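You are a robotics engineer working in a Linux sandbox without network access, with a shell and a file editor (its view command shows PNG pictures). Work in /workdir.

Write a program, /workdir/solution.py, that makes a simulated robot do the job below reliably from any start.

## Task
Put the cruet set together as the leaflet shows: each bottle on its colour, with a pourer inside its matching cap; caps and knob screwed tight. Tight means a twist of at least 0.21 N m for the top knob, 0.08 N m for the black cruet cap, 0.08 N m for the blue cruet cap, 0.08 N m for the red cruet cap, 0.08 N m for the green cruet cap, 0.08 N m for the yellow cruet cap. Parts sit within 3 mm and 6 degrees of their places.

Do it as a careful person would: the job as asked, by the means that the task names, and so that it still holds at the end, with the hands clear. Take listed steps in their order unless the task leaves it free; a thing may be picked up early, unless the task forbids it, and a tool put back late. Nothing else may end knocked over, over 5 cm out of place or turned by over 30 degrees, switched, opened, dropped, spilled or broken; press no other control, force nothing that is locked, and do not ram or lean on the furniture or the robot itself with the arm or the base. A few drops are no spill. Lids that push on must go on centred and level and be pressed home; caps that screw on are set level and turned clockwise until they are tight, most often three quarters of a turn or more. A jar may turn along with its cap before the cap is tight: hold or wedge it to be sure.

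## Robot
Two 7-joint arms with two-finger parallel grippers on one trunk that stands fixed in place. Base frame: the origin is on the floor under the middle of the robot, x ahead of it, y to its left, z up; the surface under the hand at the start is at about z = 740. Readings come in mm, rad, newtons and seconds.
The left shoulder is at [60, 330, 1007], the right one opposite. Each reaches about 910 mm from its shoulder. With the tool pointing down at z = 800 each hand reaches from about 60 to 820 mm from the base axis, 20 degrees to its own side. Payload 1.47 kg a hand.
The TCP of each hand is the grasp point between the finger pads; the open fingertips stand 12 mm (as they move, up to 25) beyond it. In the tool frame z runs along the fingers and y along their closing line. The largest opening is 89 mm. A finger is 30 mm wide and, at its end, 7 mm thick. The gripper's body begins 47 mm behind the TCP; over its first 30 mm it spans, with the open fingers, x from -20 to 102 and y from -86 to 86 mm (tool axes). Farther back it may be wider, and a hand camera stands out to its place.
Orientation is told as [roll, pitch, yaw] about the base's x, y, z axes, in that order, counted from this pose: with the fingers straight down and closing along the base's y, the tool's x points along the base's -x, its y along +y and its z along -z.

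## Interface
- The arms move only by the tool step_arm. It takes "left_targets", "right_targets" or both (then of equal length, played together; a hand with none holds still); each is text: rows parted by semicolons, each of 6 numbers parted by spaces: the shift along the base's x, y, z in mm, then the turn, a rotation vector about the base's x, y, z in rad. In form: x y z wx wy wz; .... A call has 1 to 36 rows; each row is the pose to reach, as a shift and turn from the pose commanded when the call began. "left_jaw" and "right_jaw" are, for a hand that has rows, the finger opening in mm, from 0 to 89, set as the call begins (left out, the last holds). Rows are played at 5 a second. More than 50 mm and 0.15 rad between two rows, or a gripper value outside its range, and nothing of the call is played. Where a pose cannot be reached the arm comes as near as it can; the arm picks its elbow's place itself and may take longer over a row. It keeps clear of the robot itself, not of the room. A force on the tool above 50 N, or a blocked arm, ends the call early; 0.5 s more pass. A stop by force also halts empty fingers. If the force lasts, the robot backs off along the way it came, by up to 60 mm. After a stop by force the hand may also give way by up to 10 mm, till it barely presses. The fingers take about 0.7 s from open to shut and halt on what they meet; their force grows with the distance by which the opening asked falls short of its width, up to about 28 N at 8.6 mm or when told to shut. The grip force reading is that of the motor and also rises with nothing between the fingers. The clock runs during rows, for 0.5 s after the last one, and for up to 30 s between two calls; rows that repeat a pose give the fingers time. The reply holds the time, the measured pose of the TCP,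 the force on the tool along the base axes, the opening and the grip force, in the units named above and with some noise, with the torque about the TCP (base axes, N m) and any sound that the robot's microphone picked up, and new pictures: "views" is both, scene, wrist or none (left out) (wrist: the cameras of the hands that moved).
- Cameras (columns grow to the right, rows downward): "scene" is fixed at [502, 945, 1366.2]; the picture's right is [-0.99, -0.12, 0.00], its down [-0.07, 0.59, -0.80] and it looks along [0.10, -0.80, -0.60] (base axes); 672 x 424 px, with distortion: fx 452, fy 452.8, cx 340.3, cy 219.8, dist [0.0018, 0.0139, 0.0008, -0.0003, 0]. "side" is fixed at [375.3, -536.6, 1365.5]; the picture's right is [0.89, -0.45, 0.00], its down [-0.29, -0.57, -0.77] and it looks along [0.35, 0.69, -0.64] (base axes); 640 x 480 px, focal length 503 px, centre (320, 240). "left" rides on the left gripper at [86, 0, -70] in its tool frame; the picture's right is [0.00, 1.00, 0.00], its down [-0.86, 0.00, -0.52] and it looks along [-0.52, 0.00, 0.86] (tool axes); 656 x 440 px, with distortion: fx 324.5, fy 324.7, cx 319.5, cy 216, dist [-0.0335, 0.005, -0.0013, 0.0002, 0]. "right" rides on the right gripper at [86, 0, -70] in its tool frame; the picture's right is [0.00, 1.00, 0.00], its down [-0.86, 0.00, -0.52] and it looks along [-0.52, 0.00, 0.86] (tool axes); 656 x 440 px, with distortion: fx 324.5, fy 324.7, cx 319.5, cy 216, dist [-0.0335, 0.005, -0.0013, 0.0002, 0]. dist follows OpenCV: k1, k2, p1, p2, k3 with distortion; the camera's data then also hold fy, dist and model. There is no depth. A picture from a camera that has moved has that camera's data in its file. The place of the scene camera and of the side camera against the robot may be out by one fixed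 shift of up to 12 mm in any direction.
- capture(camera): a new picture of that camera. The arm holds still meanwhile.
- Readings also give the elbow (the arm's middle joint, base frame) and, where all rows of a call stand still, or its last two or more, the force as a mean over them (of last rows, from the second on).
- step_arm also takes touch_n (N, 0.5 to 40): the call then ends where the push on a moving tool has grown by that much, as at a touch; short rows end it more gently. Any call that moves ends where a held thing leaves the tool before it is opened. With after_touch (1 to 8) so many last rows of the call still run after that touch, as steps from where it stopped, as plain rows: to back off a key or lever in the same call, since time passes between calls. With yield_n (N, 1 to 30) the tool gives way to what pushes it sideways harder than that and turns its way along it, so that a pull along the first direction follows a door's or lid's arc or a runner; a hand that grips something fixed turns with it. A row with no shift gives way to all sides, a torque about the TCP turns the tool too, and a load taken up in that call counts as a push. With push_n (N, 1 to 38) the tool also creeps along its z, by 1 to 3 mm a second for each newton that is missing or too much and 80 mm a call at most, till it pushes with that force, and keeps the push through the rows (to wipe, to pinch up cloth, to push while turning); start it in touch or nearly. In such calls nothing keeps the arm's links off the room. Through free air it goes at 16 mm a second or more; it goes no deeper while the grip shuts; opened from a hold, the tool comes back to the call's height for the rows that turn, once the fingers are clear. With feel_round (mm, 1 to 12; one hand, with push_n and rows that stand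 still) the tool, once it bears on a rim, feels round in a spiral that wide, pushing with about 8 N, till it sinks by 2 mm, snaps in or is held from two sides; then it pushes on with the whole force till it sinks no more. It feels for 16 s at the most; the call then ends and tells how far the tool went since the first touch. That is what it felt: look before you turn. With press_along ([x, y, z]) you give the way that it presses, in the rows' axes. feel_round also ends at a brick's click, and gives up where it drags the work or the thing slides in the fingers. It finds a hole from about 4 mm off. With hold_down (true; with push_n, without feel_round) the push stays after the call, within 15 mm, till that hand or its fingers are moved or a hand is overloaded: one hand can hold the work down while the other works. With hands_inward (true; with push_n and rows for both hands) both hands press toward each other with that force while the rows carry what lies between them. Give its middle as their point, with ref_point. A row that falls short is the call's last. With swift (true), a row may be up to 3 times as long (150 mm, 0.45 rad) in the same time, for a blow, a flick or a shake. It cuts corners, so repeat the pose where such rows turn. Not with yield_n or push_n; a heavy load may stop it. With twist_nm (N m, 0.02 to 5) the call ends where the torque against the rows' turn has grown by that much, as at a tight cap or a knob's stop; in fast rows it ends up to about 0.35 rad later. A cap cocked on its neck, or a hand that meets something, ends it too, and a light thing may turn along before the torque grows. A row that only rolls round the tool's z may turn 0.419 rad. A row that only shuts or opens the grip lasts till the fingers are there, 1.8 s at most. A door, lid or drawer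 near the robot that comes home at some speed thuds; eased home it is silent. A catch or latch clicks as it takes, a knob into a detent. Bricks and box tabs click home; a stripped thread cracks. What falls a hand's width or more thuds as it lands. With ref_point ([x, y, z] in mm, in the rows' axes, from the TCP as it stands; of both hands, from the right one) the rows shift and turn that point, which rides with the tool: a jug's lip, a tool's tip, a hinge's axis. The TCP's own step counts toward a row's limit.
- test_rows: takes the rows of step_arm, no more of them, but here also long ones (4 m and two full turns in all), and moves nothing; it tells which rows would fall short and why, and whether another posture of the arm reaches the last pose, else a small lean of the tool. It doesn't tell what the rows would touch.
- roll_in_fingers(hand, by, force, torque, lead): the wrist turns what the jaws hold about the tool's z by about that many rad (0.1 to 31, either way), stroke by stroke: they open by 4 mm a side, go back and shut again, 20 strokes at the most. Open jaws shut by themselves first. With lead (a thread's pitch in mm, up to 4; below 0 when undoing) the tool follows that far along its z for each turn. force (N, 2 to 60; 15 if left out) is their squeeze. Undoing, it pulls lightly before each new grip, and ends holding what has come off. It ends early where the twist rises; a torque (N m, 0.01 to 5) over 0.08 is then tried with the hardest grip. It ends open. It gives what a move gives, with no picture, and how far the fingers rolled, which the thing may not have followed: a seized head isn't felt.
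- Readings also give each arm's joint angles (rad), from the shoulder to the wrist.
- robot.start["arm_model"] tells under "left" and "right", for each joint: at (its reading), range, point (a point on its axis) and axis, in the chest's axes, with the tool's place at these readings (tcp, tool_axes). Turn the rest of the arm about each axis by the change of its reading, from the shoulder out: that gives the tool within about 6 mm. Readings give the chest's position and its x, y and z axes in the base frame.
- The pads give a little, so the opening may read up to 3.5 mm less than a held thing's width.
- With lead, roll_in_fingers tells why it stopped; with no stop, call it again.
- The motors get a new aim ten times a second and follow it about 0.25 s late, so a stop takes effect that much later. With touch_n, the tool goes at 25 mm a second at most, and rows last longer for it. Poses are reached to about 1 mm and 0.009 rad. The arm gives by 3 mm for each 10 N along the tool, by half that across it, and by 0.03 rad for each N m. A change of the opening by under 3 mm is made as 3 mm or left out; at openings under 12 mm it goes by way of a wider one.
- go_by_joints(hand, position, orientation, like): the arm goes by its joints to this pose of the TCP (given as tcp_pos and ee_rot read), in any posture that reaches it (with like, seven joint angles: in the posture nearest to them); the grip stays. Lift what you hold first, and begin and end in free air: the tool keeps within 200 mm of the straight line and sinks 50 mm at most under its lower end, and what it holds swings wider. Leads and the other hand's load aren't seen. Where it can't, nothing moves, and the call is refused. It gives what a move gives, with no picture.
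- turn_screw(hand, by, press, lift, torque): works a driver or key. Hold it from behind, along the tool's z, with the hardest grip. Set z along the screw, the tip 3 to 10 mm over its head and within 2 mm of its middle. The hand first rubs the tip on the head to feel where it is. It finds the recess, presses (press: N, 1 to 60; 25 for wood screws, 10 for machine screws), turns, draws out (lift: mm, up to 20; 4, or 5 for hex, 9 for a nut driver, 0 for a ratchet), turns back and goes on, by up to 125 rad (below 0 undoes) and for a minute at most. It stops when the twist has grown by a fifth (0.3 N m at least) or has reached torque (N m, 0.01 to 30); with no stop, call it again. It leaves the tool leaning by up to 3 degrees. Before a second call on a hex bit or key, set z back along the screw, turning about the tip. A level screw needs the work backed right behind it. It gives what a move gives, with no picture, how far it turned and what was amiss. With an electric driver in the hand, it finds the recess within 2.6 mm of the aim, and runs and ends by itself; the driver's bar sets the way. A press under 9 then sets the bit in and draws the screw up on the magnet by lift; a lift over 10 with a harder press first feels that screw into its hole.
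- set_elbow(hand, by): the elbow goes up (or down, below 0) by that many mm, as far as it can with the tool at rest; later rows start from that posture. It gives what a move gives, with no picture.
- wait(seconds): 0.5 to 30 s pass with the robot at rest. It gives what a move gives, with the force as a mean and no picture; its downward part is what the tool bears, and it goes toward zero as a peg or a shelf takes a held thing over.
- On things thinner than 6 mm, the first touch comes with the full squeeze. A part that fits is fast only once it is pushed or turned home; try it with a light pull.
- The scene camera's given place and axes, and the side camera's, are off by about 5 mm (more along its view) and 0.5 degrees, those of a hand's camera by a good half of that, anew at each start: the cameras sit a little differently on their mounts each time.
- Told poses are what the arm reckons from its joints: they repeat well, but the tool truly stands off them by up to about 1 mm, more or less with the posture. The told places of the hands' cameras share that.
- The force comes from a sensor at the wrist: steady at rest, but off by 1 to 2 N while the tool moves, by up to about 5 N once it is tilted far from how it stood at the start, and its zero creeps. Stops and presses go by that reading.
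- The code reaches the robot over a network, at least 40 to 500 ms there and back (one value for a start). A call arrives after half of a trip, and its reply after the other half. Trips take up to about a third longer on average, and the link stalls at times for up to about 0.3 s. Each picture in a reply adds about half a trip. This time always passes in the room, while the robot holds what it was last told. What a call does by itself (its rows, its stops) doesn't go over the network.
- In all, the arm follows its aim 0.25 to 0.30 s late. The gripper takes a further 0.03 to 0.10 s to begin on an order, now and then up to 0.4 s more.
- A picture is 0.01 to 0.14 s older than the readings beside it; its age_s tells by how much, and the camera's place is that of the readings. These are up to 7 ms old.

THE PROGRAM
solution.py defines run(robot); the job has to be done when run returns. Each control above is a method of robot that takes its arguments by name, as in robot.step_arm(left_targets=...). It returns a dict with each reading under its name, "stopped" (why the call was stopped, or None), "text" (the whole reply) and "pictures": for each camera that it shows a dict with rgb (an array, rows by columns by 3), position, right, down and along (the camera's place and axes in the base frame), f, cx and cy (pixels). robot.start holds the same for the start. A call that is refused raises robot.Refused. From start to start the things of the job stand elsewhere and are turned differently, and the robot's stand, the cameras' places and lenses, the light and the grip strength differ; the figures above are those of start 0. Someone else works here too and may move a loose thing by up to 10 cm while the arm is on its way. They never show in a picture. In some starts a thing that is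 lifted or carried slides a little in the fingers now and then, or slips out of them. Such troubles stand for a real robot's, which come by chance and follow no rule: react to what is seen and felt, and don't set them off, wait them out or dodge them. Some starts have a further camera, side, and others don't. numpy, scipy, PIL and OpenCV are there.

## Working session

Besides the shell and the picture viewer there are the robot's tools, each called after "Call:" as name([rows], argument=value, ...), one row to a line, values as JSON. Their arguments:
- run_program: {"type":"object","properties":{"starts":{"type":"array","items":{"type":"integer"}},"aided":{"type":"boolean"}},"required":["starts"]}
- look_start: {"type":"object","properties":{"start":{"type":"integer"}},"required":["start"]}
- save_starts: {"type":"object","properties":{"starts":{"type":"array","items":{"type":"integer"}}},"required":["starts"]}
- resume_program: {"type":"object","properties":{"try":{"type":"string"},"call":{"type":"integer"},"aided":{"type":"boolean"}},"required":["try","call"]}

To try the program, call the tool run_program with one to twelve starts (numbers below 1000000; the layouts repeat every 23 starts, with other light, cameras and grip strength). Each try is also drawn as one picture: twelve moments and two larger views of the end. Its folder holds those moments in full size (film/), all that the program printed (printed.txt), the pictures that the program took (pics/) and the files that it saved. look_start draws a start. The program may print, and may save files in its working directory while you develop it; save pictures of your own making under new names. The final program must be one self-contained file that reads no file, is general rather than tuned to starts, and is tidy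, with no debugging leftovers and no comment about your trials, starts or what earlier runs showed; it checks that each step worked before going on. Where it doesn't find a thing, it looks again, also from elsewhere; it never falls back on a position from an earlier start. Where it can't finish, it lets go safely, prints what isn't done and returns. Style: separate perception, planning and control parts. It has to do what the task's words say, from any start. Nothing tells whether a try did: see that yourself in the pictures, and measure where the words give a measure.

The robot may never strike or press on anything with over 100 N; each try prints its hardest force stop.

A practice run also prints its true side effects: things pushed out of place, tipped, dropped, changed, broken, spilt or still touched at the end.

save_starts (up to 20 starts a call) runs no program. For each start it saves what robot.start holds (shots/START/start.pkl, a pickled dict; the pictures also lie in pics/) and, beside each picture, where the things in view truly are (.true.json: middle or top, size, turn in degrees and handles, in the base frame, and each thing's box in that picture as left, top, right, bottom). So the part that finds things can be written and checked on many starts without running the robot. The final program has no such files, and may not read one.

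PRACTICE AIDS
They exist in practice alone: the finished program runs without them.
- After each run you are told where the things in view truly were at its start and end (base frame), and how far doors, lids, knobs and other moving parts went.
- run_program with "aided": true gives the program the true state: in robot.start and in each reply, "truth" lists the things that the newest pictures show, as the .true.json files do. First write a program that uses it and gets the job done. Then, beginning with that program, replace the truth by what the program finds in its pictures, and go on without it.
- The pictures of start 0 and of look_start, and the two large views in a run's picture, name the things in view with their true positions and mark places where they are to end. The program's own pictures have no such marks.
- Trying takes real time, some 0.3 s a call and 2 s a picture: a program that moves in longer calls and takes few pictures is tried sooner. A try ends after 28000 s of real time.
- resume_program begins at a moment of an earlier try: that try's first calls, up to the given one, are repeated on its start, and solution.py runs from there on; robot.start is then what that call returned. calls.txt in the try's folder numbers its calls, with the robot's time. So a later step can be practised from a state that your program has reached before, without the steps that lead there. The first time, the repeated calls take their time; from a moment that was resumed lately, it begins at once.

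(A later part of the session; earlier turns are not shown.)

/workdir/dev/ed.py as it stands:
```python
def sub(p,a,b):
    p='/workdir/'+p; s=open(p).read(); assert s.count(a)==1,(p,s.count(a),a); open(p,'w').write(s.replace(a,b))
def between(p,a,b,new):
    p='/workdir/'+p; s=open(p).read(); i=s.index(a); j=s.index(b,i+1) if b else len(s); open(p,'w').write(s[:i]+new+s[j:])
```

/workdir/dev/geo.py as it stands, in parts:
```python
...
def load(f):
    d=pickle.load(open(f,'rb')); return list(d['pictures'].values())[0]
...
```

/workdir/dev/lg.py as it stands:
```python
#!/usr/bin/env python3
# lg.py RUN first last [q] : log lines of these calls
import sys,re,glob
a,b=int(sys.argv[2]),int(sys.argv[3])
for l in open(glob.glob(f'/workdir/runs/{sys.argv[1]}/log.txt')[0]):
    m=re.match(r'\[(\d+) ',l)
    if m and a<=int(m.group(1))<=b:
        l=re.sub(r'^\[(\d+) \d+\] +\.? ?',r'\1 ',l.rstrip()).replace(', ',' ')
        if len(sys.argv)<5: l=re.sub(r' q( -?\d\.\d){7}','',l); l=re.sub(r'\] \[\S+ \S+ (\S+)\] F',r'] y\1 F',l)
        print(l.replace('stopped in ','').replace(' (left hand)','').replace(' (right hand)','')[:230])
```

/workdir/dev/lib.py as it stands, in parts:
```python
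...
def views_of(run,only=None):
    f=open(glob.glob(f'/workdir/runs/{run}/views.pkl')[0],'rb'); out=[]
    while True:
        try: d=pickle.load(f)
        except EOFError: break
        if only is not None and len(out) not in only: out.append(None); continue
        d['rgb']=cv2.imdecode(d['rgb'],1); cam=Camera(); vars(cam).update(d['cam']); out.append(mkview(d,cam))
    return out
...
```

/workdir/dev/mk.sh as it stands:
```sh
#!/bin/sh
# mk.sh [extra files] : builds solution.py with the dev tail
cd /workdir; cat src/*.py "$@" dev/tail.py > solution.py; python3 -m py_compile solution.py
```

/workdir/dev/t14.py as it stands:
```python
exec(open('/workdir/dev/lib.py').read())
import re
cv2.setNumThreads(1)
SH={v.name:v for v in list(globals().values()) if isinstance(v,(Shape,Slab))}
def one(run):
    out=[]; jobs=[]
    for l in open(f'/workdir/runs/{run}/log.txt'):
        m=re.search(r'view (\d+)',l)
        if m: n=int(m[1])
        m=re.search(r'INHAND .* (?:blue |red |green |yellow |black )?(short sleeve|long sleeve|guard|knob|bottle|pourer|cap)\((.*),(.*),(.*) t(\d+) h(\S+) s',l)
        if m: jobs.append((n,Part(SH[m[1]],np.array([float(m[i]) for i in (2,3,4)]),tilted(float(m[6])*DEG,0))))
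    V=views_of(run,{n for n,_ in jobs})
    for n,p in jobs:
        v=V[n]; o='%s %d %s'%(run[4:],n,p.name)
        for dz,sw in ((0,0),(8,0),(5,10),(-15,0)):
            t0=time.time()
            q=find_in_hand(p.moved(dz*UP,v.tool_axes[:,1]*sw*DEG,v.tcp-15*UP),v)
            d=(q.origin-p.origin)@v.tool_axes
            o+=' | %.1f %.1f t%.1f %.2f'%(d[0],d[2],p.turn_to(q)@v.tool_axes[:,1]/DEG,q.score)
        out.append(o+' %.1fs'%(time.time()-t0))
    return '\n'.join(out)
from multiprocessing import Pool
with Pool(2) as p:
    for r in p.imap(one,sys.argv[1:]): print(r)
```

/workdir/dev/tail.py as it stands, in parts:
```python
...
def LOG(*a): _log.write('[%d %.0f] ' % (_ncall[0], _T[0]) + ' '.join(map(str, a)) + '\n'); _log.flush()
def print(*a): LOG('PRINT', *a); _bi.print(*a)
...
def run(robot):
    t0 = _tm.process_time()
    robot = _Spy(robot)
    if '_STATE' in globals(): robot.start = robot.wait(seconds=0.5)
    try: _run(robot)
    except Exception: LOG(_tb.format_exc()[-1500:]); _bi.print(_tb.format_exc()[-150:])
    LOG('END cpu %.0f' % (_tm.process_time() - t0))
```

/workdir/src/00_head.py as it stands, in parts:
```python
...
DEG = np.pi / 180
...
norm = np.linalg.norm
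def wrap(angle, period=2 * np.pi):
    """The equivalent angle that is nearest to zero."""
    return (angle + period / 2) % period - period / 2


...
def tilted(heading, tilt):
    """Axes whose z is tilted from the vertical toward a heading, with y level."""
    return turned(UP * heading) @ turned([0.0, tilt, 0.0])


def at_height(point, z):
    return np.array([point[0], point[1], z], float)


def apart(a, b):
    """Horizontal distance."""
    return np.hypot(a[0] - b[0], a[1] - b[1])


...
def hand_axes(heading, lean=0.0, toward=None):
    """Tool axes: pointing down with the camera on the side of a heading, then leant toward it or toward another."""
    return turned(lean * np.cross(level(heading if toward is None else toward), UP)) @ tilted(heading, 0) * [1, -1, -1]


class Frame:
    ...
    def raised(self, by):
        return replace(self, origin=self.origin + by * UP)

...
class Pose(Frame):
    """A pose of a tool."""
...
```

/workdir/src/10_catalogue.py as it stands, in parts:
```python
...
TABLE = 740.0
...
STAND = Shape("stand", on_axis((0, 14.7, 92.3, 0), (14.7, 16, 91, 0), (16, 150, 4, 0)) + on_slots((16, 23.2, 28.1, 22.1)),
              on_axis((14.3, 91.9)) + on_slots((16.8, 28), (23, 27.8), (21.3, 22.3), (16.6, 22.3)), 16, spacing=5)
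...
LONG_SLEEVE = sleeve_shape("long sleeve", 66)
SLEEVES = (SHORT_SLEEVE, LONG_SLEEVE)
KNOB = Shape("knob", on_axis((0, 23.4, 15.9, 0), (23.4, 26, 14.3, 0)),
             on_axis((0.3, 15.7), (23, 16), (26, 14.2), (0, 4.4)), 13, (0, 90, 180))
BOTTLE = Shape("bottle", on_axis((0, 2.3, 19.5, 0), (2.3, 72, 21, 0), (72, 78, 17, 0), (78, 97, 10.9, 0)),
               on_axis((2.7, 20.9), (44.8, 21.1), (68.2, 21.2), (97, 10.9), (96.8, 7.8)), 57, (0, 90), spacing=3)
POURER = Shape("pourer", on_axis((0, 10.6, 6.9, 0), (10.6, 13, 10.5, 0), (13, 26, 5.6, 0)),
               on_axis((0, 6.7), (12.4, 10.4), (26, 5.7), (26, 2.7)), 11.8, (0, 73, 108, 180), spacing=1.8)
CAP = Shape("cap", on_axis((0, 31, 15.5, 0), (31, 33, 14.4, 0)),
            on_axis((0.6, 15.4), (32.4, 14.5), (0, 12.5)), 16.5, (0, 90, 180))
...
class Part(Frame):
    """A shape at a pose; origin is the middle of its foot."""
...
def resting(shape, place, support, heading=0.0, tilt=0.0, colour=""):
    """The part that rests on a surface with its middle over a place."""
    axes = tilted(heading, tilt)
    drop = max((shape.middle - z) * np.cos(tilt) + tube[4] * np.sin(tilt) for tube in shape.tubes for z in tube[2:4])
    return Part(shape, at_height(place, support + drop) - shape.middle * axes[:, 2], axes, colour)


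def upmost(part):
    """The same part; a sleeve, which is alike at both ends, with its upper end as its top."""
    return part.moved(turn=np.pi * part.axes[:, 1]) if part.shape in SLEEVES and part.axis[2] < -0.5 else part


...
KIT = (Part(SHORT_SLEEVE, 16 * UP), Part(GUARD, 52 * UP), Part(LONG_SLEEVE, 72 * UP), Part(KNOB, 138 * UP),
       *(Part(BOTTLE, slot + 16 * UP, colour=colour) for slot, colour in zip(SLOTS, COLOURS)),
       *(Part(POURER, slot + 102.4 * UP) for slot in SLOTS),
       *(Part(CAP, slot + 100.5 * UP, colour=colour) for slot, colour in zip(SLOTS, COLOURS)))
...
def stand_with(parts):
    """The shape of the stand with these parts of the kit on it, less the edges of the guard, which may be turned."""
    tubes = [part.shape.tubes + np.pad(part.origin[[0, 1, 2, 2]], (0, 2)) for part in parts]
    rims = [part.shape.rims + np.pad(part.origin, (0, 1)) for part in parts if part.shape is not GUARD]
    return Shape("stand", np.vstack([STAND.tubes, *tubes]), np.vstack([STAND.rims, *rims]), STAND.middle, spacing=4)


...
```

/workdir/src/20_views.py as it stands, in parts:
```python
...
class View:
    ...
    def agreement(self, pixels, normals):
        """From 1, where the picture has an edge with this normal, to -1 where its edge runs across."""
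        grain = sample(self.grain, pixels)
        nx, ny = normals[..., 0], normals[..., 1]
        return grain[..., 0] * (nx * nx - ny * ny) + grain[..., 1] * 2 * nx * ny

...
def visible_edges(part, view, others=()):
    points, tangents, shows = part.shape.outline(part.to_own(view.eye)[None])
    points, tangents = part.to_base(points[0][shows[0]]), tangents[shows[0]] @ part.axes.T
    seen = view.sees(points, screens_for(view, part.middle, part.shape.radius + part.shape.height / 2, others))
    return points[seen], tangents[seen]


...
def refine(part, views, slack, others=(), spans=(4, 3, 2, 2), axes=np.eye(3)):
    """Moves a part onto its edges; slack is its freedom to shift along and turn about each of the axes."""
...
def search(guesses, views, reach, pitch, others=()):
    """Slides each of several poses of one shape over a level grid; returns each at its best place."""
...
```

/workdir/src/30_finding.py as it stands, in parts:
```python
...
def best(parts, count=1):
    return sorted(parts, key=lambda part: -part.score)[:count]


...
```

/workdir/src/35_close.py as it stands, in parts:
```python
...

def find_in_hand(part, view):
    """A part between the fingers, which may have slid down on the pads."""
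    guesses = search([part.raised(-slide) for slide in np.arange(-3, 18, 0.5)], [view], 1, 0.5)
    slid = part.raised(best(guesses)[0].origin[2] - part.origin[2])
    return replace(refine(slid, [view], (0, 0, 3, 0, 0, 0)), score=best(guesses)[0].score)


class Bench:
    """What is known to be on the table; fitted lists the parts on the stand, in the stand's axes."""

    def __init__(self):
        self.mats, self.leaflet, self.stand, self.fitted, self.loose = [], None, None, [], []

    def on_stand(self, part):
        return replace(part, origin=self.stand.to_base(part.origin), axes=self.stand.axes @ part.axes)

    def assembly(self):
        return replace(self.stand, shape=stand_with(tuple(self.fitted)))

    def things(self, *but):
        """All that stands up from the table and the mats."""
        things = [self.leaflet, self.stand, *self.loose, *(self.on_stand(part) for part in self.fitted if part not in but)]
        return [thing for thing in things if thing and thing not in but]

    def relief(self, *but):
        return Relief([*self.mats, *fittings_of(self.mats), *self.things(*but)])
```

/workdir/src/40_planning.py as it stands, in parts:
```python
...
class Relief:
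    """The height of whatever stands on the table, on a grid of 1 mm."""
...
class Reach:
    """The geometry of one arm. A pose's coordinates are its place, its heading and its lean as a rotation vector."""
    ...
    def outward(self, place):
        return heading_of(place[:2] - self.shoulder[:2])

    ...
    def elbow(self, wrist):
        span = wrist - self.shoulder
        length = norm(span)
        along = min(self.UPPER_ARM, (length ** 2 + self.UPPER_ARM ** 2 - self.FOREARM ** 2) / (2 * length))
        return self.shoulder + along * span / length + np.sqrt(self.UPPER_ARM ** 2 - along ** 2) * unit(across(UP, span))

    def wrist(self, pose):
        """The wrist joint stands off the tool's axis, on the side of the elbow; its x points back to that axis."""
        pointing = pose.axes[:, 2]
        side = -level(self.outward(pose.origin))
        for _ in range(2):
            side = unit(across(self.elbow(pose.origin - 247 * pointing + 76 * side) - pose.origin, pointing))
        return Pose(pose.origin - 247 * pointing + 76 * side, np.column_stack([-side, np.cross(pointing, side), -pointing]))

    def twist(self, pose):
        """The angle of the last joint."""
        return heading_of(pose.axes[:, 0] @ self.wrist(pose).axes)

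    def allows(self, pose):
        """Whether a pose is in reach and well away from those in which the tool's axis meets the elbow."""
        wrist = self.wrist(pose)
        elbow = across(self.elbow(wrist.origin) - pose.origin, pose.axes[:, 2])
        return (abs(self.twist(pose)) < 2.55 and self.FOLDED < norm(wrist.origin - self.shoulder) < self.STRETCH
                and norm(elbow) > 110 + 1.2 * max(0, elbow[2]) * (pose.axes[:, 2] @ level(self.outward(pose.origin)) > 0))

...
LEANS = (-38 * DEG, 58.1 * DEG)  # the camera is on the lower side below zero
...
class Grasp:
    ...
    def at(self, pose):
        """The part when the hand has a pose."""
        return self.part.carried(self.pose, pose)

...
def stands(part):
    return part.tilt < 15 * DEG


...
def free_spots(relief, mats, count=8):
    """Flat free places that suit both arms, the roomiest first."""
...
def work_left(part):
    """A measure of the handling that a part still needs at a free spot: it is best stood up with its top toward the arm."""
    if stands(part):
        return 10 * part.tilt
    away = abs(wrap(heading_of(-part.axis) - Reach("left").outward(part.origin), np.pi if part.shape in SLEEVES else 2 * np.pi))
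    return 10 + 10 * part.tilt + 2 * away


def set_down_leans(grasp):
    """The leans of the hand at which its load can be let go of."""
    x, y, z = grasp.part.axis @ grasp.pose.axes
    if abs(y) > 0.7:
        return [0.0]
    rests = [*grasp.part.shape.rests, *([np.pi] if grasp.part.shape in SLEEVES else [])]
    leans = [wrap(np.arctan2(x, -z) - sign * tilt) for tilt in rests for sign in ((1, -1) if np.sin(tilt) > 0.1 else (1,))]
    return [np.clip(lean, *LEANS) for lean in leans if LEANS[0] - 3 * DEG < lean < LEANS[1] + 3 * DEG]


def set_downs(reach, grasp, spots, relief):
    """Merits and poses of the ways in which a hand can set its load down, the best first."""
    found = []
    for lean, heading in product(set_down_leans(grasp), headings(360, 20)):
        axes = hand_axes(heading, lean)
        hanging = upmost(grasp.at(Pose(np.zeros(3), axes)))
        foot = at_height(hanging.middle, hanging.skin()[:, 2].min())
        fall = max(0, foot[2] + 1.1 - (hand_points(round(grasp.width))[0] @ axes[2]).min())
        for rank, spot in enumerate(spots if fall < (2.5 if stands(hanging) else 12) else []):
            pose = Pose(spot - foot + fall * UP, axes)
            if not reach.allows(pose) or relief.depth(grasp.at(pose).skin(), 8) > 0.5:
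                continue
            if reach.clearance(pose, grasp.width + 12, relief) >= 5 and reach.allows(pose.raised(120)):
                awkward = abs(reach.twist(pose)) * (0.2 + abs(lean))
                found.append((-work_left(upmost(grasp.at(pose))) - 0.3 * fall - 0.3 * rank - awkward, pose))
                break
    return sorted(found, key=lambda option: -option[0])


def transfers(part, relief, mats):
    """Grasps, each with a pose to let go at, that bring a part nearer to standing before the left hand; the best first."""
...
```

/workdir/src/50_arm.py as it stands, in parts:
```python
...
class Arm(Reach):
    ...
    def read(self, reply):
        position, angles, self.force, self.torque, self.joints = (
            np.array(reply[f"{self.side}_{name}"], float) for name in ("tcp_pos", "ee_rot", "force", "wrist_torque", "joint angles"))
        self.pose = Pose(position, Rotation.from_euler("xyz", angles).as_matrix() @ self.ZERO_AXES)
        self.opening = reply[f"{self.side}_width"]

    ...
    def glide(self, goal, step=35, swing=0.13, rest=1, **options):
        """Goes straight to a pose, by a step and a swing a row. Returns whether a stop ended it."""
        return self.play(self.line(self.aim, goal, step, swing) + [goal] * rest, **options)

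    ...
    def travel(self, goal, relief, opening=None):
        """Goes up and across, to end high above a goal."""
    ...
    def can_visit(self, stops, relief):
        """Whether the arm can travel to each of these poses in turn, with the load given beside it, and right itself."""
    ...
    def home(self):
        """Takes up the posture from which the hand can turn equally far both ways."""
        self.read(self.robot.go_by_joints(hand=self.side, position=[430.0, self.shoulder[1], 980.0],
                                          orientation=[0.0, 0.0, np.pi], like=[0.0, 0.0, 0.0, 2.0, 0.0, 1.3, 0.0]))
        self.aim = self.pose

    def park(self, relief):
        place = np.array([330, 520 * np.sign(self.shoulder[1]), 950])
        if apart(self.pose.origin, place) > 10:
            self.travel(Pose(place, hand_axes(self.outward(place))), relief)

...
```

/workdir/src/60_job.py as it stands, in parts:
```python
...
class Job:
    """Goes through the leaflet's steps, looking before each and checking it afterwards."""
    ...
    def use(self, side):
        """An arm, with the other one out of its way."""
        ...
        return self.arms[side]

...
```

```bash
cd /workdir && cat > dev/t15.py <<'EOF'
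exec(open('/workdir/dev/lib.py').read())
import re
cv2.setNumThreads(1)
def one(run):
    out=[]; jobs=[]
    for l in open(f'/workdir/runs/{run}/log.txt'):
        m=re.search(r'view (\d+)',l)
        if m: n=int(m[1])
        m=re.search(r'STAND .* stand\((.*),(.*),(.*) t(\d+) h(\S+) s',l)
        if m: st=Part(STAND,np.array([float(m[i]) for i in (1,2,3)]),tilted(float(m[5])*DEG,0))
        if ' CHECK ' in l: jobs.append((n,st))
    V=views_of(run,{n for n,_ in jobs}|{jobs[0][0]-4})
    jobs=[(jobs[0][0]-4,jobs[0][1])]+jobs
    for k,step in enumerate(KIT[:len(jobs)-1]):
        o='%s %-14s'%(run[4:],step.name)
        for n,st in (jobs[k+1],jobs[k],jobs[max(0,k-1)]):
            b=Bench(); b.stand=st; b.fitted=list(KIT[:k]); seat=b.on_stand(step).raised(6*(step.shape is KNOB))
            q=refine(seat,[V[n]],(2,2,4,0,0,0.1),b.things(),(6,4,3,2))
            q2=refine(seat,[V[n]],(1,1,0,0,0,0.1),b.things(),(3,2,2))
            o+=' | %4.1f %4.1f %.2f %.2f'%(apart(q.origin,seat.origin),q.origin[2]-seat.origin[2],q.score,q2.score)
        out.append(o)
    return '\n'.join(out)
from multiprocessing import Pool
with Pool(2) as p:
    for r in p.imap(one,sys.argv[1:]): print(r)
EOF
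export OMP_NUM_THREADS=1 OPENBLAS_NUM_THREADS=1; python3 dev/t15.py 020_start7 020_start23
```

```text
start7 short sleeve   |  0.8  0.1 0.41 0.38 |  1.8 -0.6 0.17 0.11 |  1.8 -0.6 0.17 0.11
start7 guard          |  0.4  0.9 0.87 0.87 |  0.2 -7.1 0.56 0.41 |  0.5 -4.6 0.53 0.43
start7 long sleeve    |  0.4  0.7 0.54 0.55 |  0.2  1.7 -0.08 -0.10 |  1.5  1.4 0.01 -0.03
start7 knob           |  0.3  0.3 0.77 0.77 |  0.8  0.1 0.31 0.31 |  0.2 -0.6 0.28 0.27
start7 blue bottle    |  1.5  0.9 0.77 0.77 |  3.6  1.5 0.25 0.10 |  3.6  1.8 0.24 0.09
start7 red bottle     |  0.9  0.5 0.76 0.76 |  3.3  1.6 0.53 0.33 |  1.9  6.4 0.58 0.53
start7 green bottle   |  1.2  0.4 0.74 0.74 |  6.2  6.4 0.31 0.01 |  3.8  4.9 0.11 0.01
start7 yellow bottle  |  0.7  1.6 0.75 0.75 |  3.8 -0.7 0.21 0.05 |  3.0 -2.6 0.23 0.02
start7 black bottle   |  0.9  0.3 0.71 0.71 |  4.9  2.0 0.21 0.02 |  2.1 -5.0 0.00 -0.09
start7 pourer         |  1.1 -1.5 0.49 0.60 |  0.3 -1.1 0.13 0.40 |  0.5 -0.1 0.17 0.16
start7 pourer         |  0.8 -0.1 0.63 0.63 |  1.5 -0.1 0.37 0.33 |  0.0  0.0 0.00 0.00
start7 pourer         |  1.1 -0.6 0.62 0.61 |  0.3 -1.4 -0.02 0.18 |  1.2  1.3 0.28 0.28
start7 pourer         |  0.9  2.0 0.55 0.55 |  1.3  0.5 0.22 0.25 |  0.3 -1.4 0.03 0.40
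start7 pourer         |  0.5  4.0 0.56 0.48 |  1.3  1.9 0.16 0.17 |  0.9 -1.5 0.01 0.18
start7 blue cap       |  1.6  0.6 0.76 0.77 |  0.2 -0.3 0.04 0.04 |  0.1  0.2 -0.05 -0.06
start7 red cap        |  1.7  0.6 0.75 0.66 |  0.8  0.7 0.12 0.15 |  0.0  0.0 0.00 0.00
start7 green cap      |  1.6  1.6 0.73 0.75 |  0.7 -1.5 0.06 0.02 |  1.2 -0.7 0.12 0.11
start7 yellow cap     |  0.8  1.5 0.76 0.77 |  3.0  0.2 -0.01 -0.04 |  1.2  3.4 0.13 -0.01
start7 black cap      |  0.8  1.6 0.72 0.76 |  1.6  0.7 0.06 0.03 |  0.6 -0.2 0.10 0.07
start23 short sleeve   |  0.5  0.1 0.48 0.48 |  1.3  0.5 0.14 0.15 |  1.3  0.5 0.14 0.15
start23 guard          |  0.5  0.6 0.84 0.84 |  0.7 -4.3 0.42 0.35 |  0.4 -3.9 0.41 0.35
start23 long sleeve    |  0.0  0.3 0.53 0.54 |  1.2 -0.7 0.15 0.12 |  0.3 -0.3 -0.11 -0.11
start23 knob           |  0.1 -0.2 0.70 0.70 |  0.6 -0.1 -0.06 -0.08 |  1.3  2.6 -0.10 -0.13
start23 blue bottle    |  0.1  0.5 0.72 0.73 |  1.3 -1.5 0.46 0.45 |  1.2 -1.9 0.47 0.43
start23 red bottle     |  1.1  0.5 0.72 0.71 |  6.6  5.1 0.26 0.06 |  4.5  4.7 0.26 0.05
start23 green bottle   |  0.2  0.2 0.70 0.70 |  4.2 -0.7 0.18 -0.00 |  1.9 -4.7 0.07 0.01
start23 yellow bottle  |  0.1  0.4 0.72 0.72 |  0.1  0.4 0.04 0.03 |  0.1  0.3 -0.01 -0.00
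start23 black bottle   |  0.7  0.1 0.72 0.72 |  2.2 -1.5 0.68 0.64 |  0.2 -0.5 -0.04 -0.04
start23 pourer         |  0.1  0.2 0.54 0.54 |  1.4  0.9 0.39 0.39 |  0.0  0.0 0.00 0.00
start23 pourer         |  0.9 -0.1 0.55 0.55 |  0.6  0.8 0.19 0.19 |  1.9  0.4 0.32 0.33
start23 pourer         |  0.3 -0.3 0.55 0.55 |  0.1  0.5 0.24 0.23 |  0.6 -0.4 0.20 0.18
start23 pourer         |  0.2  0.8 0.52 0.52 |  1.9  2.2 0.31 0.29 |  0.4 -1.2 -0.01 0.16
```

```bash
cd /workdir && cat > /tmp/e.py <<'EOF'
exec(open('/workdir/dev/ed.py').read())
between('src/35_close.py','def find_in_hand','class Bench','''def find_in_hand(part, view):
    """A part between the fingers, which may have slid down on the pads."""
    found = search([part.raised(-slide) for slide in np.arange(-1.5, 18, 0.5)], [view], 1, 0.5)
    slid, kept = best(found)[0], best(found[:7])[0]
    return part.raised(slid.origin[2] - part.origin[2]) if slid.score > 1.25 * kept.score + 0.02 else part


def presence(part, view, others):
    """How well the picture bears out those of a part's edges that the other things don't account for."""
    pixels, normals, fullness = view.normals(*visible_edges(part, view, others))
    for other in others:
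        known, known_normals, _ = view.normals(*visible_edges(other, view))
        gap = pixels[:, None] - known
        alike = (norm(gap, axis=2) < 9) & (abs((gap * known_normals).sum(2)) < 4) & (abs(normals @ known_normals.T) > 0.85)
        fullness = fullness * ~alike.any(1)
    return fullness @ view.agreement(pixels, normals) / (fullness.sum() + 10)


''')
sub('dev/t15.py',"q.score,q2.score)","presence(q,V[n],b.things()),presence(q2,V[n],b.things()))")
EOF
python3 /tmp/e.py; export OMP_NUM_THREADS=1 OPENBLAS_NUM_THREADS=1; python3 dev/t15.py 020_start7 020_start23 020_start5;  python3 dev/t14.py 020_start5 020_start7 | sed 's/ -\?0.0 / /g; s/t-\?0.0 //g' | cut -d'|' -f1-3 | paste - - -
```

```text
start7 short sleeve   |  0.8  0.1 0.41 0.39 |  1.8 -0.6 0.18 0.11 |  1.8 -0.6 0.18 0.11
start7 guard          |  0.4  0.9 0.84 0.83 |  0.2 -7.1 0.24 0.17 |  0.5 -4.6 0.22 0.17
start7 long sleeve    |  0.4  0.7 0.38 0.39 |  0.2  1.7 -0.23 -0.17 |  1.5  1.4 -0.15 -0.12
start7 knob           |  0.3  0.3 0.70 0.70 |  0.8  0.1 0.04 0.03 |  0.2 -0.6 0.01 -0.01
start7 blue bottle    |  1.5  0.9 0.75 0.75 |  3.6  1.5 -0.16 -0.15 |  3.6  1.8 -0.18 -0.13
start7 red bottle     |  0.9  0.5 0.69 0.68 |  3.3  1.6 -0.15 -0.03 |  1.9  6.4 0.02 0.02
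start7 green bottle   |  1.2  0.4 0.69 0.70 |  6.2  6.4 -0.21 -0.16 |  3.8  4.9 -0.11 -0.09
start7 yellow bottle  |  0.7  1.6 0.68 0.67 |  3.8 -0.7 -0.13 -0.10 |  3.0 -2.6 -0.05 -0.12
start7 black bottle   |  0.9  0.3 0.67 0.67 |  4.9  2.0 -0.14 -0.12 |  2.1 -5.0 -0.05 -0.08
start7 pourer         |  1.1 -1.5 0.23 0.24 |  0.3 -1.1 -0.12 -0.12 |  0.5 -0.1 -0.08 -0.08
start7 pourer         |  0.8 -0.1 0.17 0.18 |  1.5 -0.1 -0.18 -0.16 |  0.0  0.0 0.00 0.00
start7 pourer         |  1.1 -0.6 0.27 0.27 |  0.3 -1.4 -0.09 -0.18 |  1.2  1.3 -0.16 -0.16
start7 pourer         |  0.9  2.0 0.15 0.16 |  1.3  0.5 -0.10 -0.20 |  0.3 -1.4 -0.06 -0.05
start7 pourer         |  0.5  4.0 0.17 0.14 |  1.3  1.9 -0.06 -0.10 |  0.9 -1.5 -0.10 -0.05
start7 blue cap       |  1.6  0.6 0.70 0.72 |  0.2 -0.3 -0.05 -0.05 |  0.1  0.2 -0.05 -0.06
start7 red cap        |  1.7  0.6 0.73 0.64 |  0.8  0.7 -0.00 -0.00 |  0.0  0.0 0.00 0.00
start7 green cap      |  1.6  1.6 0.70 0.71 |  0.7 -1.5 0.03 -0.00 |  1.2 -0.7 0.10 0.10
start7 yellow cap     |  0.8  1.5 0.73 0.74 |  3.0  0.2 -0.01 -0.04 |  1.2  3.4 0.04 0.02
start7 black cap      |  0.8  1.6 0.75 0.76 |  1.6  0.7 0.01 0.01 |  0.6 -0.2 0.11 0.12
start23 short sleeve   |  0.5  0.1 0.48 0.48 |  1.3  0.5 0.17 0.16 |  1.3  0.5 0.17 0.16
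start23 guard          |  0.5  0.6 0.79 0.78 |  0.7 -4.3 0.11 0.09 |  0.4 -3.9 0.14 0.14
start23 long sleeve    |  0.0  0.3 0.45 0.45 |  1.2 -0.7 0.04 0.02 |  0.3 -0.3 -0.25 -0.26
start23 knob           |  0.1 -0.2 0.72 0.72 |  0.6 -0.1 -0.09 -0.11 |  1.3  2.6 -0.07 -0.09
start23 blue bottle    |  0.1  0.5 0.66 0.66 |  1.3 -1.5 0.06 0.06 |  1.2 -1.9 0.07 0.01
start23 red bottle     |  1.1  0.5 0.63 0.63 |  6.6  5.1 -0.13 -0.10 |  4.5  4.7 -0.20 -0.15
start23 green bottle   |  0.2  0.2 0.61 0.62 |  4.2 -0.7 -0.13 -0.13 |  1.9 -4.7 -0.03 -0.07
start23 yellow bottle  |  0.1  0.4 0.65 0.65 |  0.1  0.4 -0.02 -0.03 |  0.1  0.3 0.00 0.01
start23 black bottle   |  0.7  0.1 0.67 0.67 |  2.2 -1.5 0.00 0.00 |  0.2 -0.5 -0.08 -0.08
start23 pourer         |  0.1  0.2 0.29 0.30 |  1.4  0.9 -0.11 -0.11 |  0.0  0.0 0.00 0.00
start23 pourer         |  0.9 -0.1 0.34 0.29 |  0.6  0.8 -0.09 -0.10 |  1.9  0.4 -0.10 -0.08
start23 pourer         |  0.3 -0.3 0.22 0.22 |  0.1  0.5 -0.10 -0.11 |  0.6 -0.4 -0.02 -0.02
start23 pourer         |  0.2  0.8 0.25 0.24 |  1.9  2.2 -0.13 -0.15 |  0.4 -1.2 -0.09 -0.05
start5 short sleeve   |  0.6  0.1 0.54 0.55 |  1.1 -0.7 0.16 0.09 |  1.1 -0.7 0.16 0.09
start5 guard          |  0.2 -2.5 0.62 0.61 |  0.8 -7.0 0.20 0.15 |  1.1 -5.6 0.27 0.20
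start5 long sleeve    |  0.6  1.4 0.49 0.47 |  2.6 -1.0 0.01 0.13 |  1.3 -2.2 -0.24 -0.26
start5 23 short sleeve | 0.0 0.00 | 0.5 0.00 	start5 27 guard | 0.0 0.00 | 0.5 0.00 	start5 33 long sleeve | 0.0 0.00 | 1.0 0.00 
start5 37 knob | 0.1 8.0 0.00 | 0.1 8.0 0.00 	start5 38 knob | 0.1 8.0 0.00 | 0.1 8.0 0.00 	start7 23 short sleeve | 0.0 0.00 | 1.0 0.00 
start7 27 guard | 0.0 0.00 | 0.0 0.00 	start7 32 long sleeve | 0.0 0.00 | 1.0 0.00 	start7 36 knob | 0.0 0.00 | 0.0 0.00 
start7 42 bottle | 0.0 0.00 | -0.5 0.00 	start7 48 bottle | 0.0 0.00 | 0.5 0.00 	start7 52 bottle | 0.0 0.00 | -1.5 0.00 
start7 56 bottle | 0.0 0.00 | -0.5 0.00 	start7 62 bottle | 0.0 0.00 | -0.5 0.00 	start7 66 pourer | 0.0 0.00 | -0.5 0.00 
start7 70 pourer | 0.0 0.00 | 0.0 0.00 	start7 76 pourer | 0.0 0.00 | 0.5 0.00 	start7 82 pourer | 0.0 0.00 | 1.0 0.00 
start7 88 pourer | 0.0 0.00 | 0.0 0.00 	start7 98 cap | 0.0 0.00 | 1.0 0.00 	start7 102 cap | 0.0 0.00 | 1.0 0.00 
start7 108 cap | 0.0 0.00 | -0.5 0.00 	start7 114 cap | 0.0 0.00 | 0.0 0.00 	start7 120 cap | 0.0 0.00 | 2.0 0.00 
```

```bash
cd /workdir && cat > dev/t16.py <<'EOF'
exec(open('/workdir/dev/lib.py').read())
cv2.setNumThreads(1)
def lean(p): return round(np.degrees(np.arccos(min(1,-p.axes[2,2])))*np.sign(p.axes[2,0]+1e-9))
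F=found(23); mats=F[:2]; rel=Relief(F[:3]+[Part(stand_with(KIT[:9]),np.array([411,200,740.]))])
print(np.array(free_spots(rel,mats)).round().tolist())
def one(a):
    sh,t,h=a; p=resting([POURER,CAP,BOTTLE,LONG_SLEEVE][sh],(386,-6),TABLE,h*DEG,t*DEG); o='%s %d h%d:'%(p.name,t,h)
    T=[(g,q) for g,q in transfers(p,rel,mats) if stands(upmost(g.at(q)))]
    for side in ('left','right'):
        R=Reach(side); S=[(g,q) for g,q in T if g.side==side]
        for g,q in S[:1]: o+=' %s n%d %d>%d tw %.1f>%.1f m%.1f'%(side[0],len(S),lean(g.pose),lean(q),R.twist(g.pose),R.twist(q),g.merit)
    return o
from multiprocessing import Pool
with Pool(2) as p:
    for r in p.imap(one,[(s,t,h) for s,t in ((0,73),(1,90)) for h in range(0,360,20)]): print(r)
EOF
export OMP_NUM_THREADS=1 OPENBLAS_NUM_THREADS=1; time python3 dev/t16.py; python3 - <<'EOF'
import pickle,numpy as np
np.set_printoptions(precision=2,suppress=True)
import glob
s=pickle.load(open(glob.glob('/workdir/shots/*/start.pkl')[0],'rb'))
for h in ('left','right'):
    m=s['arm_model'][h]; print(h, m if not isinstance(m,dict) else {k:v for k,v in m.items()})
EOF
```

```text
[[399.0, -5.0, 740.0], [429.0, -35.0, 740.0], [399.0, -65.0, 740.0], [369.0, -35.0, 740.0], [429.0, 25.0, 740.0], [429.0, -95.0, 740.0], [369.0, 25.0, 740.0], [369.0, -95.0, 740.0]]
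pourer 73 h0: l n1 -15>58 tw 0.6>-2.5 m5.2 r n1 -15>58 tw -0.6>2.5 m5.2
pourer 73 h20: l n3 55>-18 tw -2.5>0.1 m4.3 r n1 -15>58 tw -0.3>2.5 m5.3
pourer 73 h40: l n3 55>-18 tw -2.4>0.1 m4.1 r n1 -15>58 tw -0.1>2.5 m5.3
pourer 73 h60:
pourer 73 h80:
pourer 73 h100: l n1 -15>58 tw 2.2>-2.5 m4.9 r n1 -15>58 tw 0.7>2.5 m5.2
pourer 73 h120: r n1 -15>58 tw 1.0>2.5 m5.1
pourer 73 h140: r n1 -15>58 tw 1.3>2.5 m5.1
pourer 73 h160: l n1 -15>58 tw -2.4>-2.5 m4.9 r n1 -15>58 tw 1.6>2.5 m5.0
pourer 73 h180: l n1 -15>58 tw -1.9>-2.5 m4.9 r n1 -15>58 tw 2.0>2.5 m4.9
pourer 73 h200: l n1 -15>58 tw -1.6>-2.5 m5.0 r n1 -15>58 tw 2.4>2.5 m4.9
pourer 73 h220: l n1 -15>58 tw -1.3>-2.5 m5.1
pourer 73 h240: l n3 55>-18 tw 2.5>0.1 m4.3
pourer 73 h260: l n1 -15>58 tw -0.7>-2.5 m5.2 r n1 -15>58 tw -2.2>2.5 m4.9
pourer 73 h280: l n1 -15>58 tw -0.5>-2.5 m5.2 r n1 -15>58 tw -1.8>2.5 m5.0
pourer 73 h300: l n1 -15>58 tw -0.2>-2.5 m5.3 r n1 -15>58 tw -1.4>2.5 m5.1
pourer 73 h320: l n1 -15>58 tw 0.1>-2.5 m5.3 r n3 55>-18 tw 2.5>-0.0 m4.3
pourer 73 h340: l n1 -15>58 tw 0.3>-2.5 m5.3 r n3 55>-18 tw 2.5>-0.0 m4.3
cap 90 h0: l n3 -35>55 tw 0.5>-2.4 m6.0 r n3 -35>55 tw -0.5>2.5 m6.0
cap 90 h20: l n9 55>-35 tw -2.5>0.1 m5.6 r n3 -35>55 tw -0.3>2.5 m6.0
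cap 90 h40: l n9 55>-35 tw -2.5>0.1 m5.3 r n3 -35>55 tw -0.1>2.5 m6.1
cap 90 h60:
cap 90 h80:
cap 90 h100:
cap 90 h120: r n3 -35>55 tw 0.8>2.5 m5.9
cap 90 h140: r n3 -35>55 tw 0.9>2.5 m5.9
cap 90 h160: l n3 -35>55 tw -1.3>-2.4 m5.8 r n3 -35>55 tw 1.0>2.5 m5.9
cap 90 h180: l n3 -35>55 tw -1.2>-2.4 m5.9 r n3 -35>55 tw 1.2>2.5 m5.9
cap 90 h200: l n3 -35>55 tw -1.1>-2.4 m5.9 r n3 -35>55 tw 1.2>2.5 m5.8
cap 90 h220: l n3 -35>55 tw -0.9>-2.4 m5.9
cap 90 h240: l n9 55>-35 tw 2.5>0.1 m5.6
cap 90 h260: l n3 -35>55 tw -0.6>-2.4 m6.0 r n3 -35>55 tw -1.2>2.5 m5.8
cap 90 h280: l n3 -35>55 tw -0.4>-2.4 m6.0 r n3 -35>55 tw -1.1>2.5 m5.9
cap 90 h300: l n3 -35>55 tw -0.2>-2.4 m6.1 r n3 -35>55 tw -1.0>2.5 m5.9
cap 90 h320: l n3 -35>55 tw 0.1>-2.4 m6.1 r n9 55>-35 tw 2.5>-0.0 m5.6
cap 90 h340: l n3 -35>55 tw 0.3>-2.4 m6.0 r n9 55>-35 tw 2.5>-0.0 m5.6
left {'at': [0.6833, -0.27018, -0.2412, 1.9991, -0.0651, 1.40586, -2.67978], 'range': [[-3.05433, 3.05433], [-2.02458, 2.05949], [-3.05433, 3.05433], [-0.05236, 3.15905], [-3.05433, 3.05433], [-1.65806, 3.10669], [-3.05433, 3.05433]], 'point': [[60.0, 330.0, 0.0], [60.0, 330.0, 0.0], [-0.6, 379.4, 282.4], [45.4, 358.1, 296.0], [361.5, 206.6, 316.0], [361.5, 206.6, 316.0], [429.6, 172.8, 218.9]], 'axis': [[0.0, 0.0, -1.0], [0.6314, 0.7755, 0.0], [0.207, -0.1685, -0.9637], [0.4345, 0.8984, -0.0638], [-0.8834, 0.4389, 0.1644], [0.445, 0.8955, 0.0004], [0.0001, -0.0005, 1.0]], 'slides': [False, False, False, False, False, False, False], 'tcp': [429.6, 172.9, 69.1], 'tool_axes': [[-1.0, -0.0006, 0.0001], [-0.0006, 1.0, 0.0005], [-0.0001, 0.0005, -1.0]]}
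right {'at': [0.73234, -0.13247, -0.22951, 2.08026, -0.03246, 1.19049, -2.62498], 'range': [[-3.05433, 3.05433], [-2.02458, 2.05949], [-3.05433, 3.05433], [-0.05236, 3.15905], [-3.05433, 3.05433], [-1.65806, 3.10669], [-3.05433, 3.05433]], 'point': [[60.0, -330.0, 0.0], [60.0, -330.0, 0.0], [31.2, -355.9, 290.4], [76.9, -330.9, 297.2], [379.6, -161.7, 242.0], [379.6, -161.7, 242.0], [445.7, -124.1, 145.0]], 'axis': [[0.0, 0.0, 1.0], [-0.6686, 0.7436, 0.0], [-0.0982, -0.0883, 0.9912], [-0.4834, 0.8749, 0.03], [0.8073, 0.4588, -0.3712], [-0.4942, 0.8694, -0.0001], [0.0001, -0.0001, -1.0]], 'slides': [False, False, False, False, False, False, False], 'tcp': [445.7, -124.1, -4.8], 'tool_axes': [[-1.0, -0.0002, -0.0001], [-0.0002, 1.0, -0.0001], [0.0001, -0.0001, -1.0]]}
real	1m19.011s
user	2m35.973s
sys	0m0.048s
```

```bash
cd /workdir && for r in 020_start23 020_start7; do echo $r; grep -E '\. r [0-9]+ +\[3(29|30)\.[0-9], -5[12]' runs/$r/log.txt | awk 'NR%2==1' | head -8 | sed -E 's/^\[([0-9]+) .* q /\1: /' | paste - - - -;  grep -E '\. l [0-9]+ +\[3(29|30)\.[0-9], 5[12]' runs/$r/log.txt | awk 'NR%2==1' | head -8 | sed -E 's/^\[([0-9]+) .* q /\1: /' | paste - - - -; done; dev/lg.py 020_start23 1 4 q | cut -c1-200; grep -h "joints allow" -r runs/*/printed.txt | head -2; sed -n 486,488p runs/020_start23/calls.txt | cut -c1-1500
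```

```text
020_start23
25: -0.4 -0.5 -0.2 2.5 -0.1 1.1 0.1 	241: -0.5 -0.5 -0.1 2.5 -0.0 1.1 0.0 	407: -0.6 -0.5 0.0 2.5 0.0 1.1 -0.0 	606: -2.7 0.8 2.2 2.5 -0.6 1.3 0.6 
773: -2.7 0.7 2.3 2.5 -0.6 1.2 0.5 	942: -2.7 0.7 2.3 2.5 -0.6 1.2 0.5 	1110: -0.8 -0.5 0.2 2.5 0.1 1.1 -0.1 	1272: -0.9 -0.5 0.2 2.5 0.1 1.1 -0.1 
11: -0.4 -0.5 -0.2 2.5 -0.1 1.1 0.1 	202: -2.5 1.0 2.1 2.5 -0.8 1.5 0.7 	262: -2.5 1.0 2.1 2.5 -0.8 1.5 0.7 	427: -1.2 -0.5 0.5 2.5 0.3 1.1 -0.3 
664: -1.2 -0.5 0.6 2.5 0.3 1.1 -0.3 	1000: -1.0 -0.5 0.4 2.5 0.2 1.1 -0.2 	1299: -2.7 0.8 2.2 2.5 -0.6 1.3 0.6 	
020_start7
25: -0.4 -0.5 -0.2 2.5 -0.1 1.1 0.1 	321: -0.1 -0.5 -0.4 2.5 -0.2 1.1 0.2 	431: -0.1 -0.5 -0.5 2.5 -0.3 1.1 0.2 	522: -0.6 -0.5 -0.0 2.5 -0.0 1.1 0.0 
656: -0.5 -0.5 -0.1 2.5 -0.0 1.1 0.0 	766: -0.3 -0.5 -0.3 2.5 -0.1 1.1 0.1 		
11: -0.4 -0.5 -0.2 2.5 -0.1 1.1 0.1 	205: -0.6 -0.5 -0.0 2.5 -0.0 1.1 0.0 	381: -2.5 1.0 2.2 2.5 -0.8 1.4 0.7 	451: -1.1 -0.5 0.4 2.5 0.2 1.1 -0.2 
591: -2.6 0.8 2.2 2.5 -0.7 1.3 0.6 	691: -0.4 -0.5 -0.2 2.5 -0.1 1.1 0.1 	797: -0.3 -0.5 -0.3 2.5 -0.1 1.1 0.1 	
1 l 1  [430.2 330.5 979.7] [0.0 -0.002 -3.14] F [0.0 0.0 0.0] T [0.0 0.0 0.0] w 88.9 q 0.0 -0.3 -0.0 2.3 -0.0 1.1 0.0
2 r 1  [429.8 -329.9 979.9] [-0.002 0.003 3.141] F [0.0 0.1 0.0] T [-0.02 0.02 0.0] w 88.9 q 0.0 -0.3 -0.0 2.4 -0.0 1.1 0.0
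3 l 5 jaw=0 [379.4 329.5 929.9] [-0.002 0.438 -3.142] F [-0.1 0.1 0.2] T [-0.01 0.01 0.0] w 0.0 q 0.0 -0.8 -0.0 3.0 -0.0 0.6 0.0
4 view 0
left joints allow a turn about the tool's z of: [0.698, -5.76]
right joints allow a turn about the tool's z of: [3.316, -2.618]
486 1038.6 s test_rows
487 1038.8 s test_rows
488 1039.0 s test_rows
```

```bash
cd /workdir && cat > /tmp/e.py <<'EOF'
exec(open('/workdir/dev/ed.py').read())
between('src/40_planning.py','def set_down_leans','def set_downs','''def set_down_leans(grasp):
    """The leans of the hand at which its load can be let go of; one that is nearly upright rights itself."""
    shape, (x, y, z) = grasp.part.shape, grasp.part.axis @ grasp.pose.axes
    if abs(y) > 0.7:
        return [0.0]
    slant = 0.0 if stands(grasp.part) else min(13 * DEG, 0.42 * np.arctan2(shape.tubes[0, 4], shape.middle))
    tilts = {sign * tilt for tilt in (*shape.rests, slant) for sign in ((1, -1) if tilt < 3 else (1,))}
    leans = {round(wrap(np.arctan2(x, -z) - tilt, np.pi if shape in SLEEVES else 2 * np.pi), 4) for tilt in tilts}
    return [lean for lean in sorted(leans) if LEANS[0] < lean < LEANS[1]]


''')
sub('src/40_planning.py','return 10 * part.tilt\n','return 4 * part.tilt\n')
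EOF
python3 /tmp/e.py
cat > dev/x3.py <<'EOF'

def run(robot):
    job=Job(robot); rel=Relief([])
    def lean(p): return round(np.degrees(np.arccos(min(1,-p.axes[2,2])))*np.sign(p.axes[2,0]+1e-9))
    for a in job.arms.values(): a.home()
    for side in ('right','left'):
        arm=job.use(side); P=np.array([400.,-5,830])
        arm.travel(Pose(P,hand_axes(arm.outward(P))),rel); arm.glide(Pose(P,hand_axes(arm.outward(P))))
        r=robot.set_elbow(hand=side,by=300); arm.read(r); LOG('ELBOW',r[side+'_elbow'],arm.elbow(arm.wrist(arm.pose).origin))
        for L in (-35,30,38,46,52,58):
            o='MAP %s %d:'%(side,L)
            for h in range(-180,180,20):
                pose=Pose(at_height(P,775),hand_axes(arm.outward(P)+h*DEG,L*DEG))
                o+=' %d%s%s%.1f'%(h,'+' if arm.can_visit([(pose,None)],rel) else 'x','a' if arm.allows(pose) else '_',abs(arm.twist(pose)))
            LOG(o)
        arm.park(rel)
        r=robot.set_elbow(hand=side,by=300); arm.read(r); LOG('ELBOW',r[side+'_elbow'],arm.elbow(arm.wrist(arm.pose).origin))
EOF
dev/mk.sh dev/x3.py
```

```text
(no output)
```

Call:
run_program(starts=[1], aided=true)

```text
start 1: the program ran to its end; ended at 124 s after 229 calls; force stops 0; side effects: none; picture: runs/021_start1/film.png
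truly, at the start (base frame, mm): cruet stand middle [609.0, 264.0, 815.0], turned -88.0 degrees; short sleeve middle [547.0, 625.0, 758.0], turned -65.0 degrees; long sleeve middle [477.0, 590.0, 783.0], turned -110.0 degrees; ring guard middle [649.0, 495.0, 760.0], turned -90.0 degrees; black banded cruet middle [497.0, -22.0, 798.0], turned -99.0 degrees; pourer middle [528.0, -86.0, 763.0], turned 171.0 degrees; blue banded cruet middle [533.0, 174.0, 761.0], turned -157.0 degrees; pourer middle [571.0, 32.0, 763.0], turned -5.0 degrees; red banded cruet middle [739.0, 116.0, 798.0], turned 103.0 degrees; pourer middle [683.0, -118.0, 763.0], turned -179.0 degrees; green banded cruet middle [731.0, -19.0, 798.0], turned 73.0 degrees; pourer middle [429.0, 36.0, 750.0], turned 99.0 degrees; yellow banded cruet middle [641.0, 79.0, 798.0], turned 145.0 degrees; pourer middle [596.0, -21.0, 763.0], turned -54.0 degrees; top knob middle [510.0, 425.0, 763.0], turned 90.0 degrees; black cruet cap middle [555.0, -133.0, 766.0], turned 90.0 degrees
truly, at the end (base frame, mm): cruet stand middle [609.0, 264.0, 815.0], turned -88.0 degrees; short sleeve middle [547.0, 625.0, 758.0], turned -65.0 degrees; long sleeve middle [477.0, 590.0, 783.0], turned -110.0 degrees; ring guard middle [649.0, 495.0, 760.0], turned -90.0 degrees; black banded cruet middle [497.0, -22.0, 798.0], turned -99.0 degrees; pourer middle [528.0, -86.0, 763.0], turned 171.0 degrees; blue banded cruet middle [533.0, 174.0, 761.0], turned -157.0 degrees; pourer middle [571.0, 32.0, 763.0], turned -5.0 degrees; red banded cruet middle [739.0, 116.0, 798.0], turned 103.0 degrees; pourer middle [683.0, -118.0, 763.0], turned -179.0 degrees; green banded cruet middle [731.0, -19.0, 798.0], turned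 73.0 degrees; pourer middle [429.0, 36.0, 750.0], turned 99.0 degrees; yellow banded cruet middle [641.0, 79.0, 798.0], turned 145.0 degrees; pourer middle [596.0, -21.0, 763.0], turned -54.0 degrees; top knob middle [510.0, 425.0, 763.0], turned 90.0 degrees; black cruet cap middle [555.0, -133.0, 766.0], turned 90.0 degrees
```

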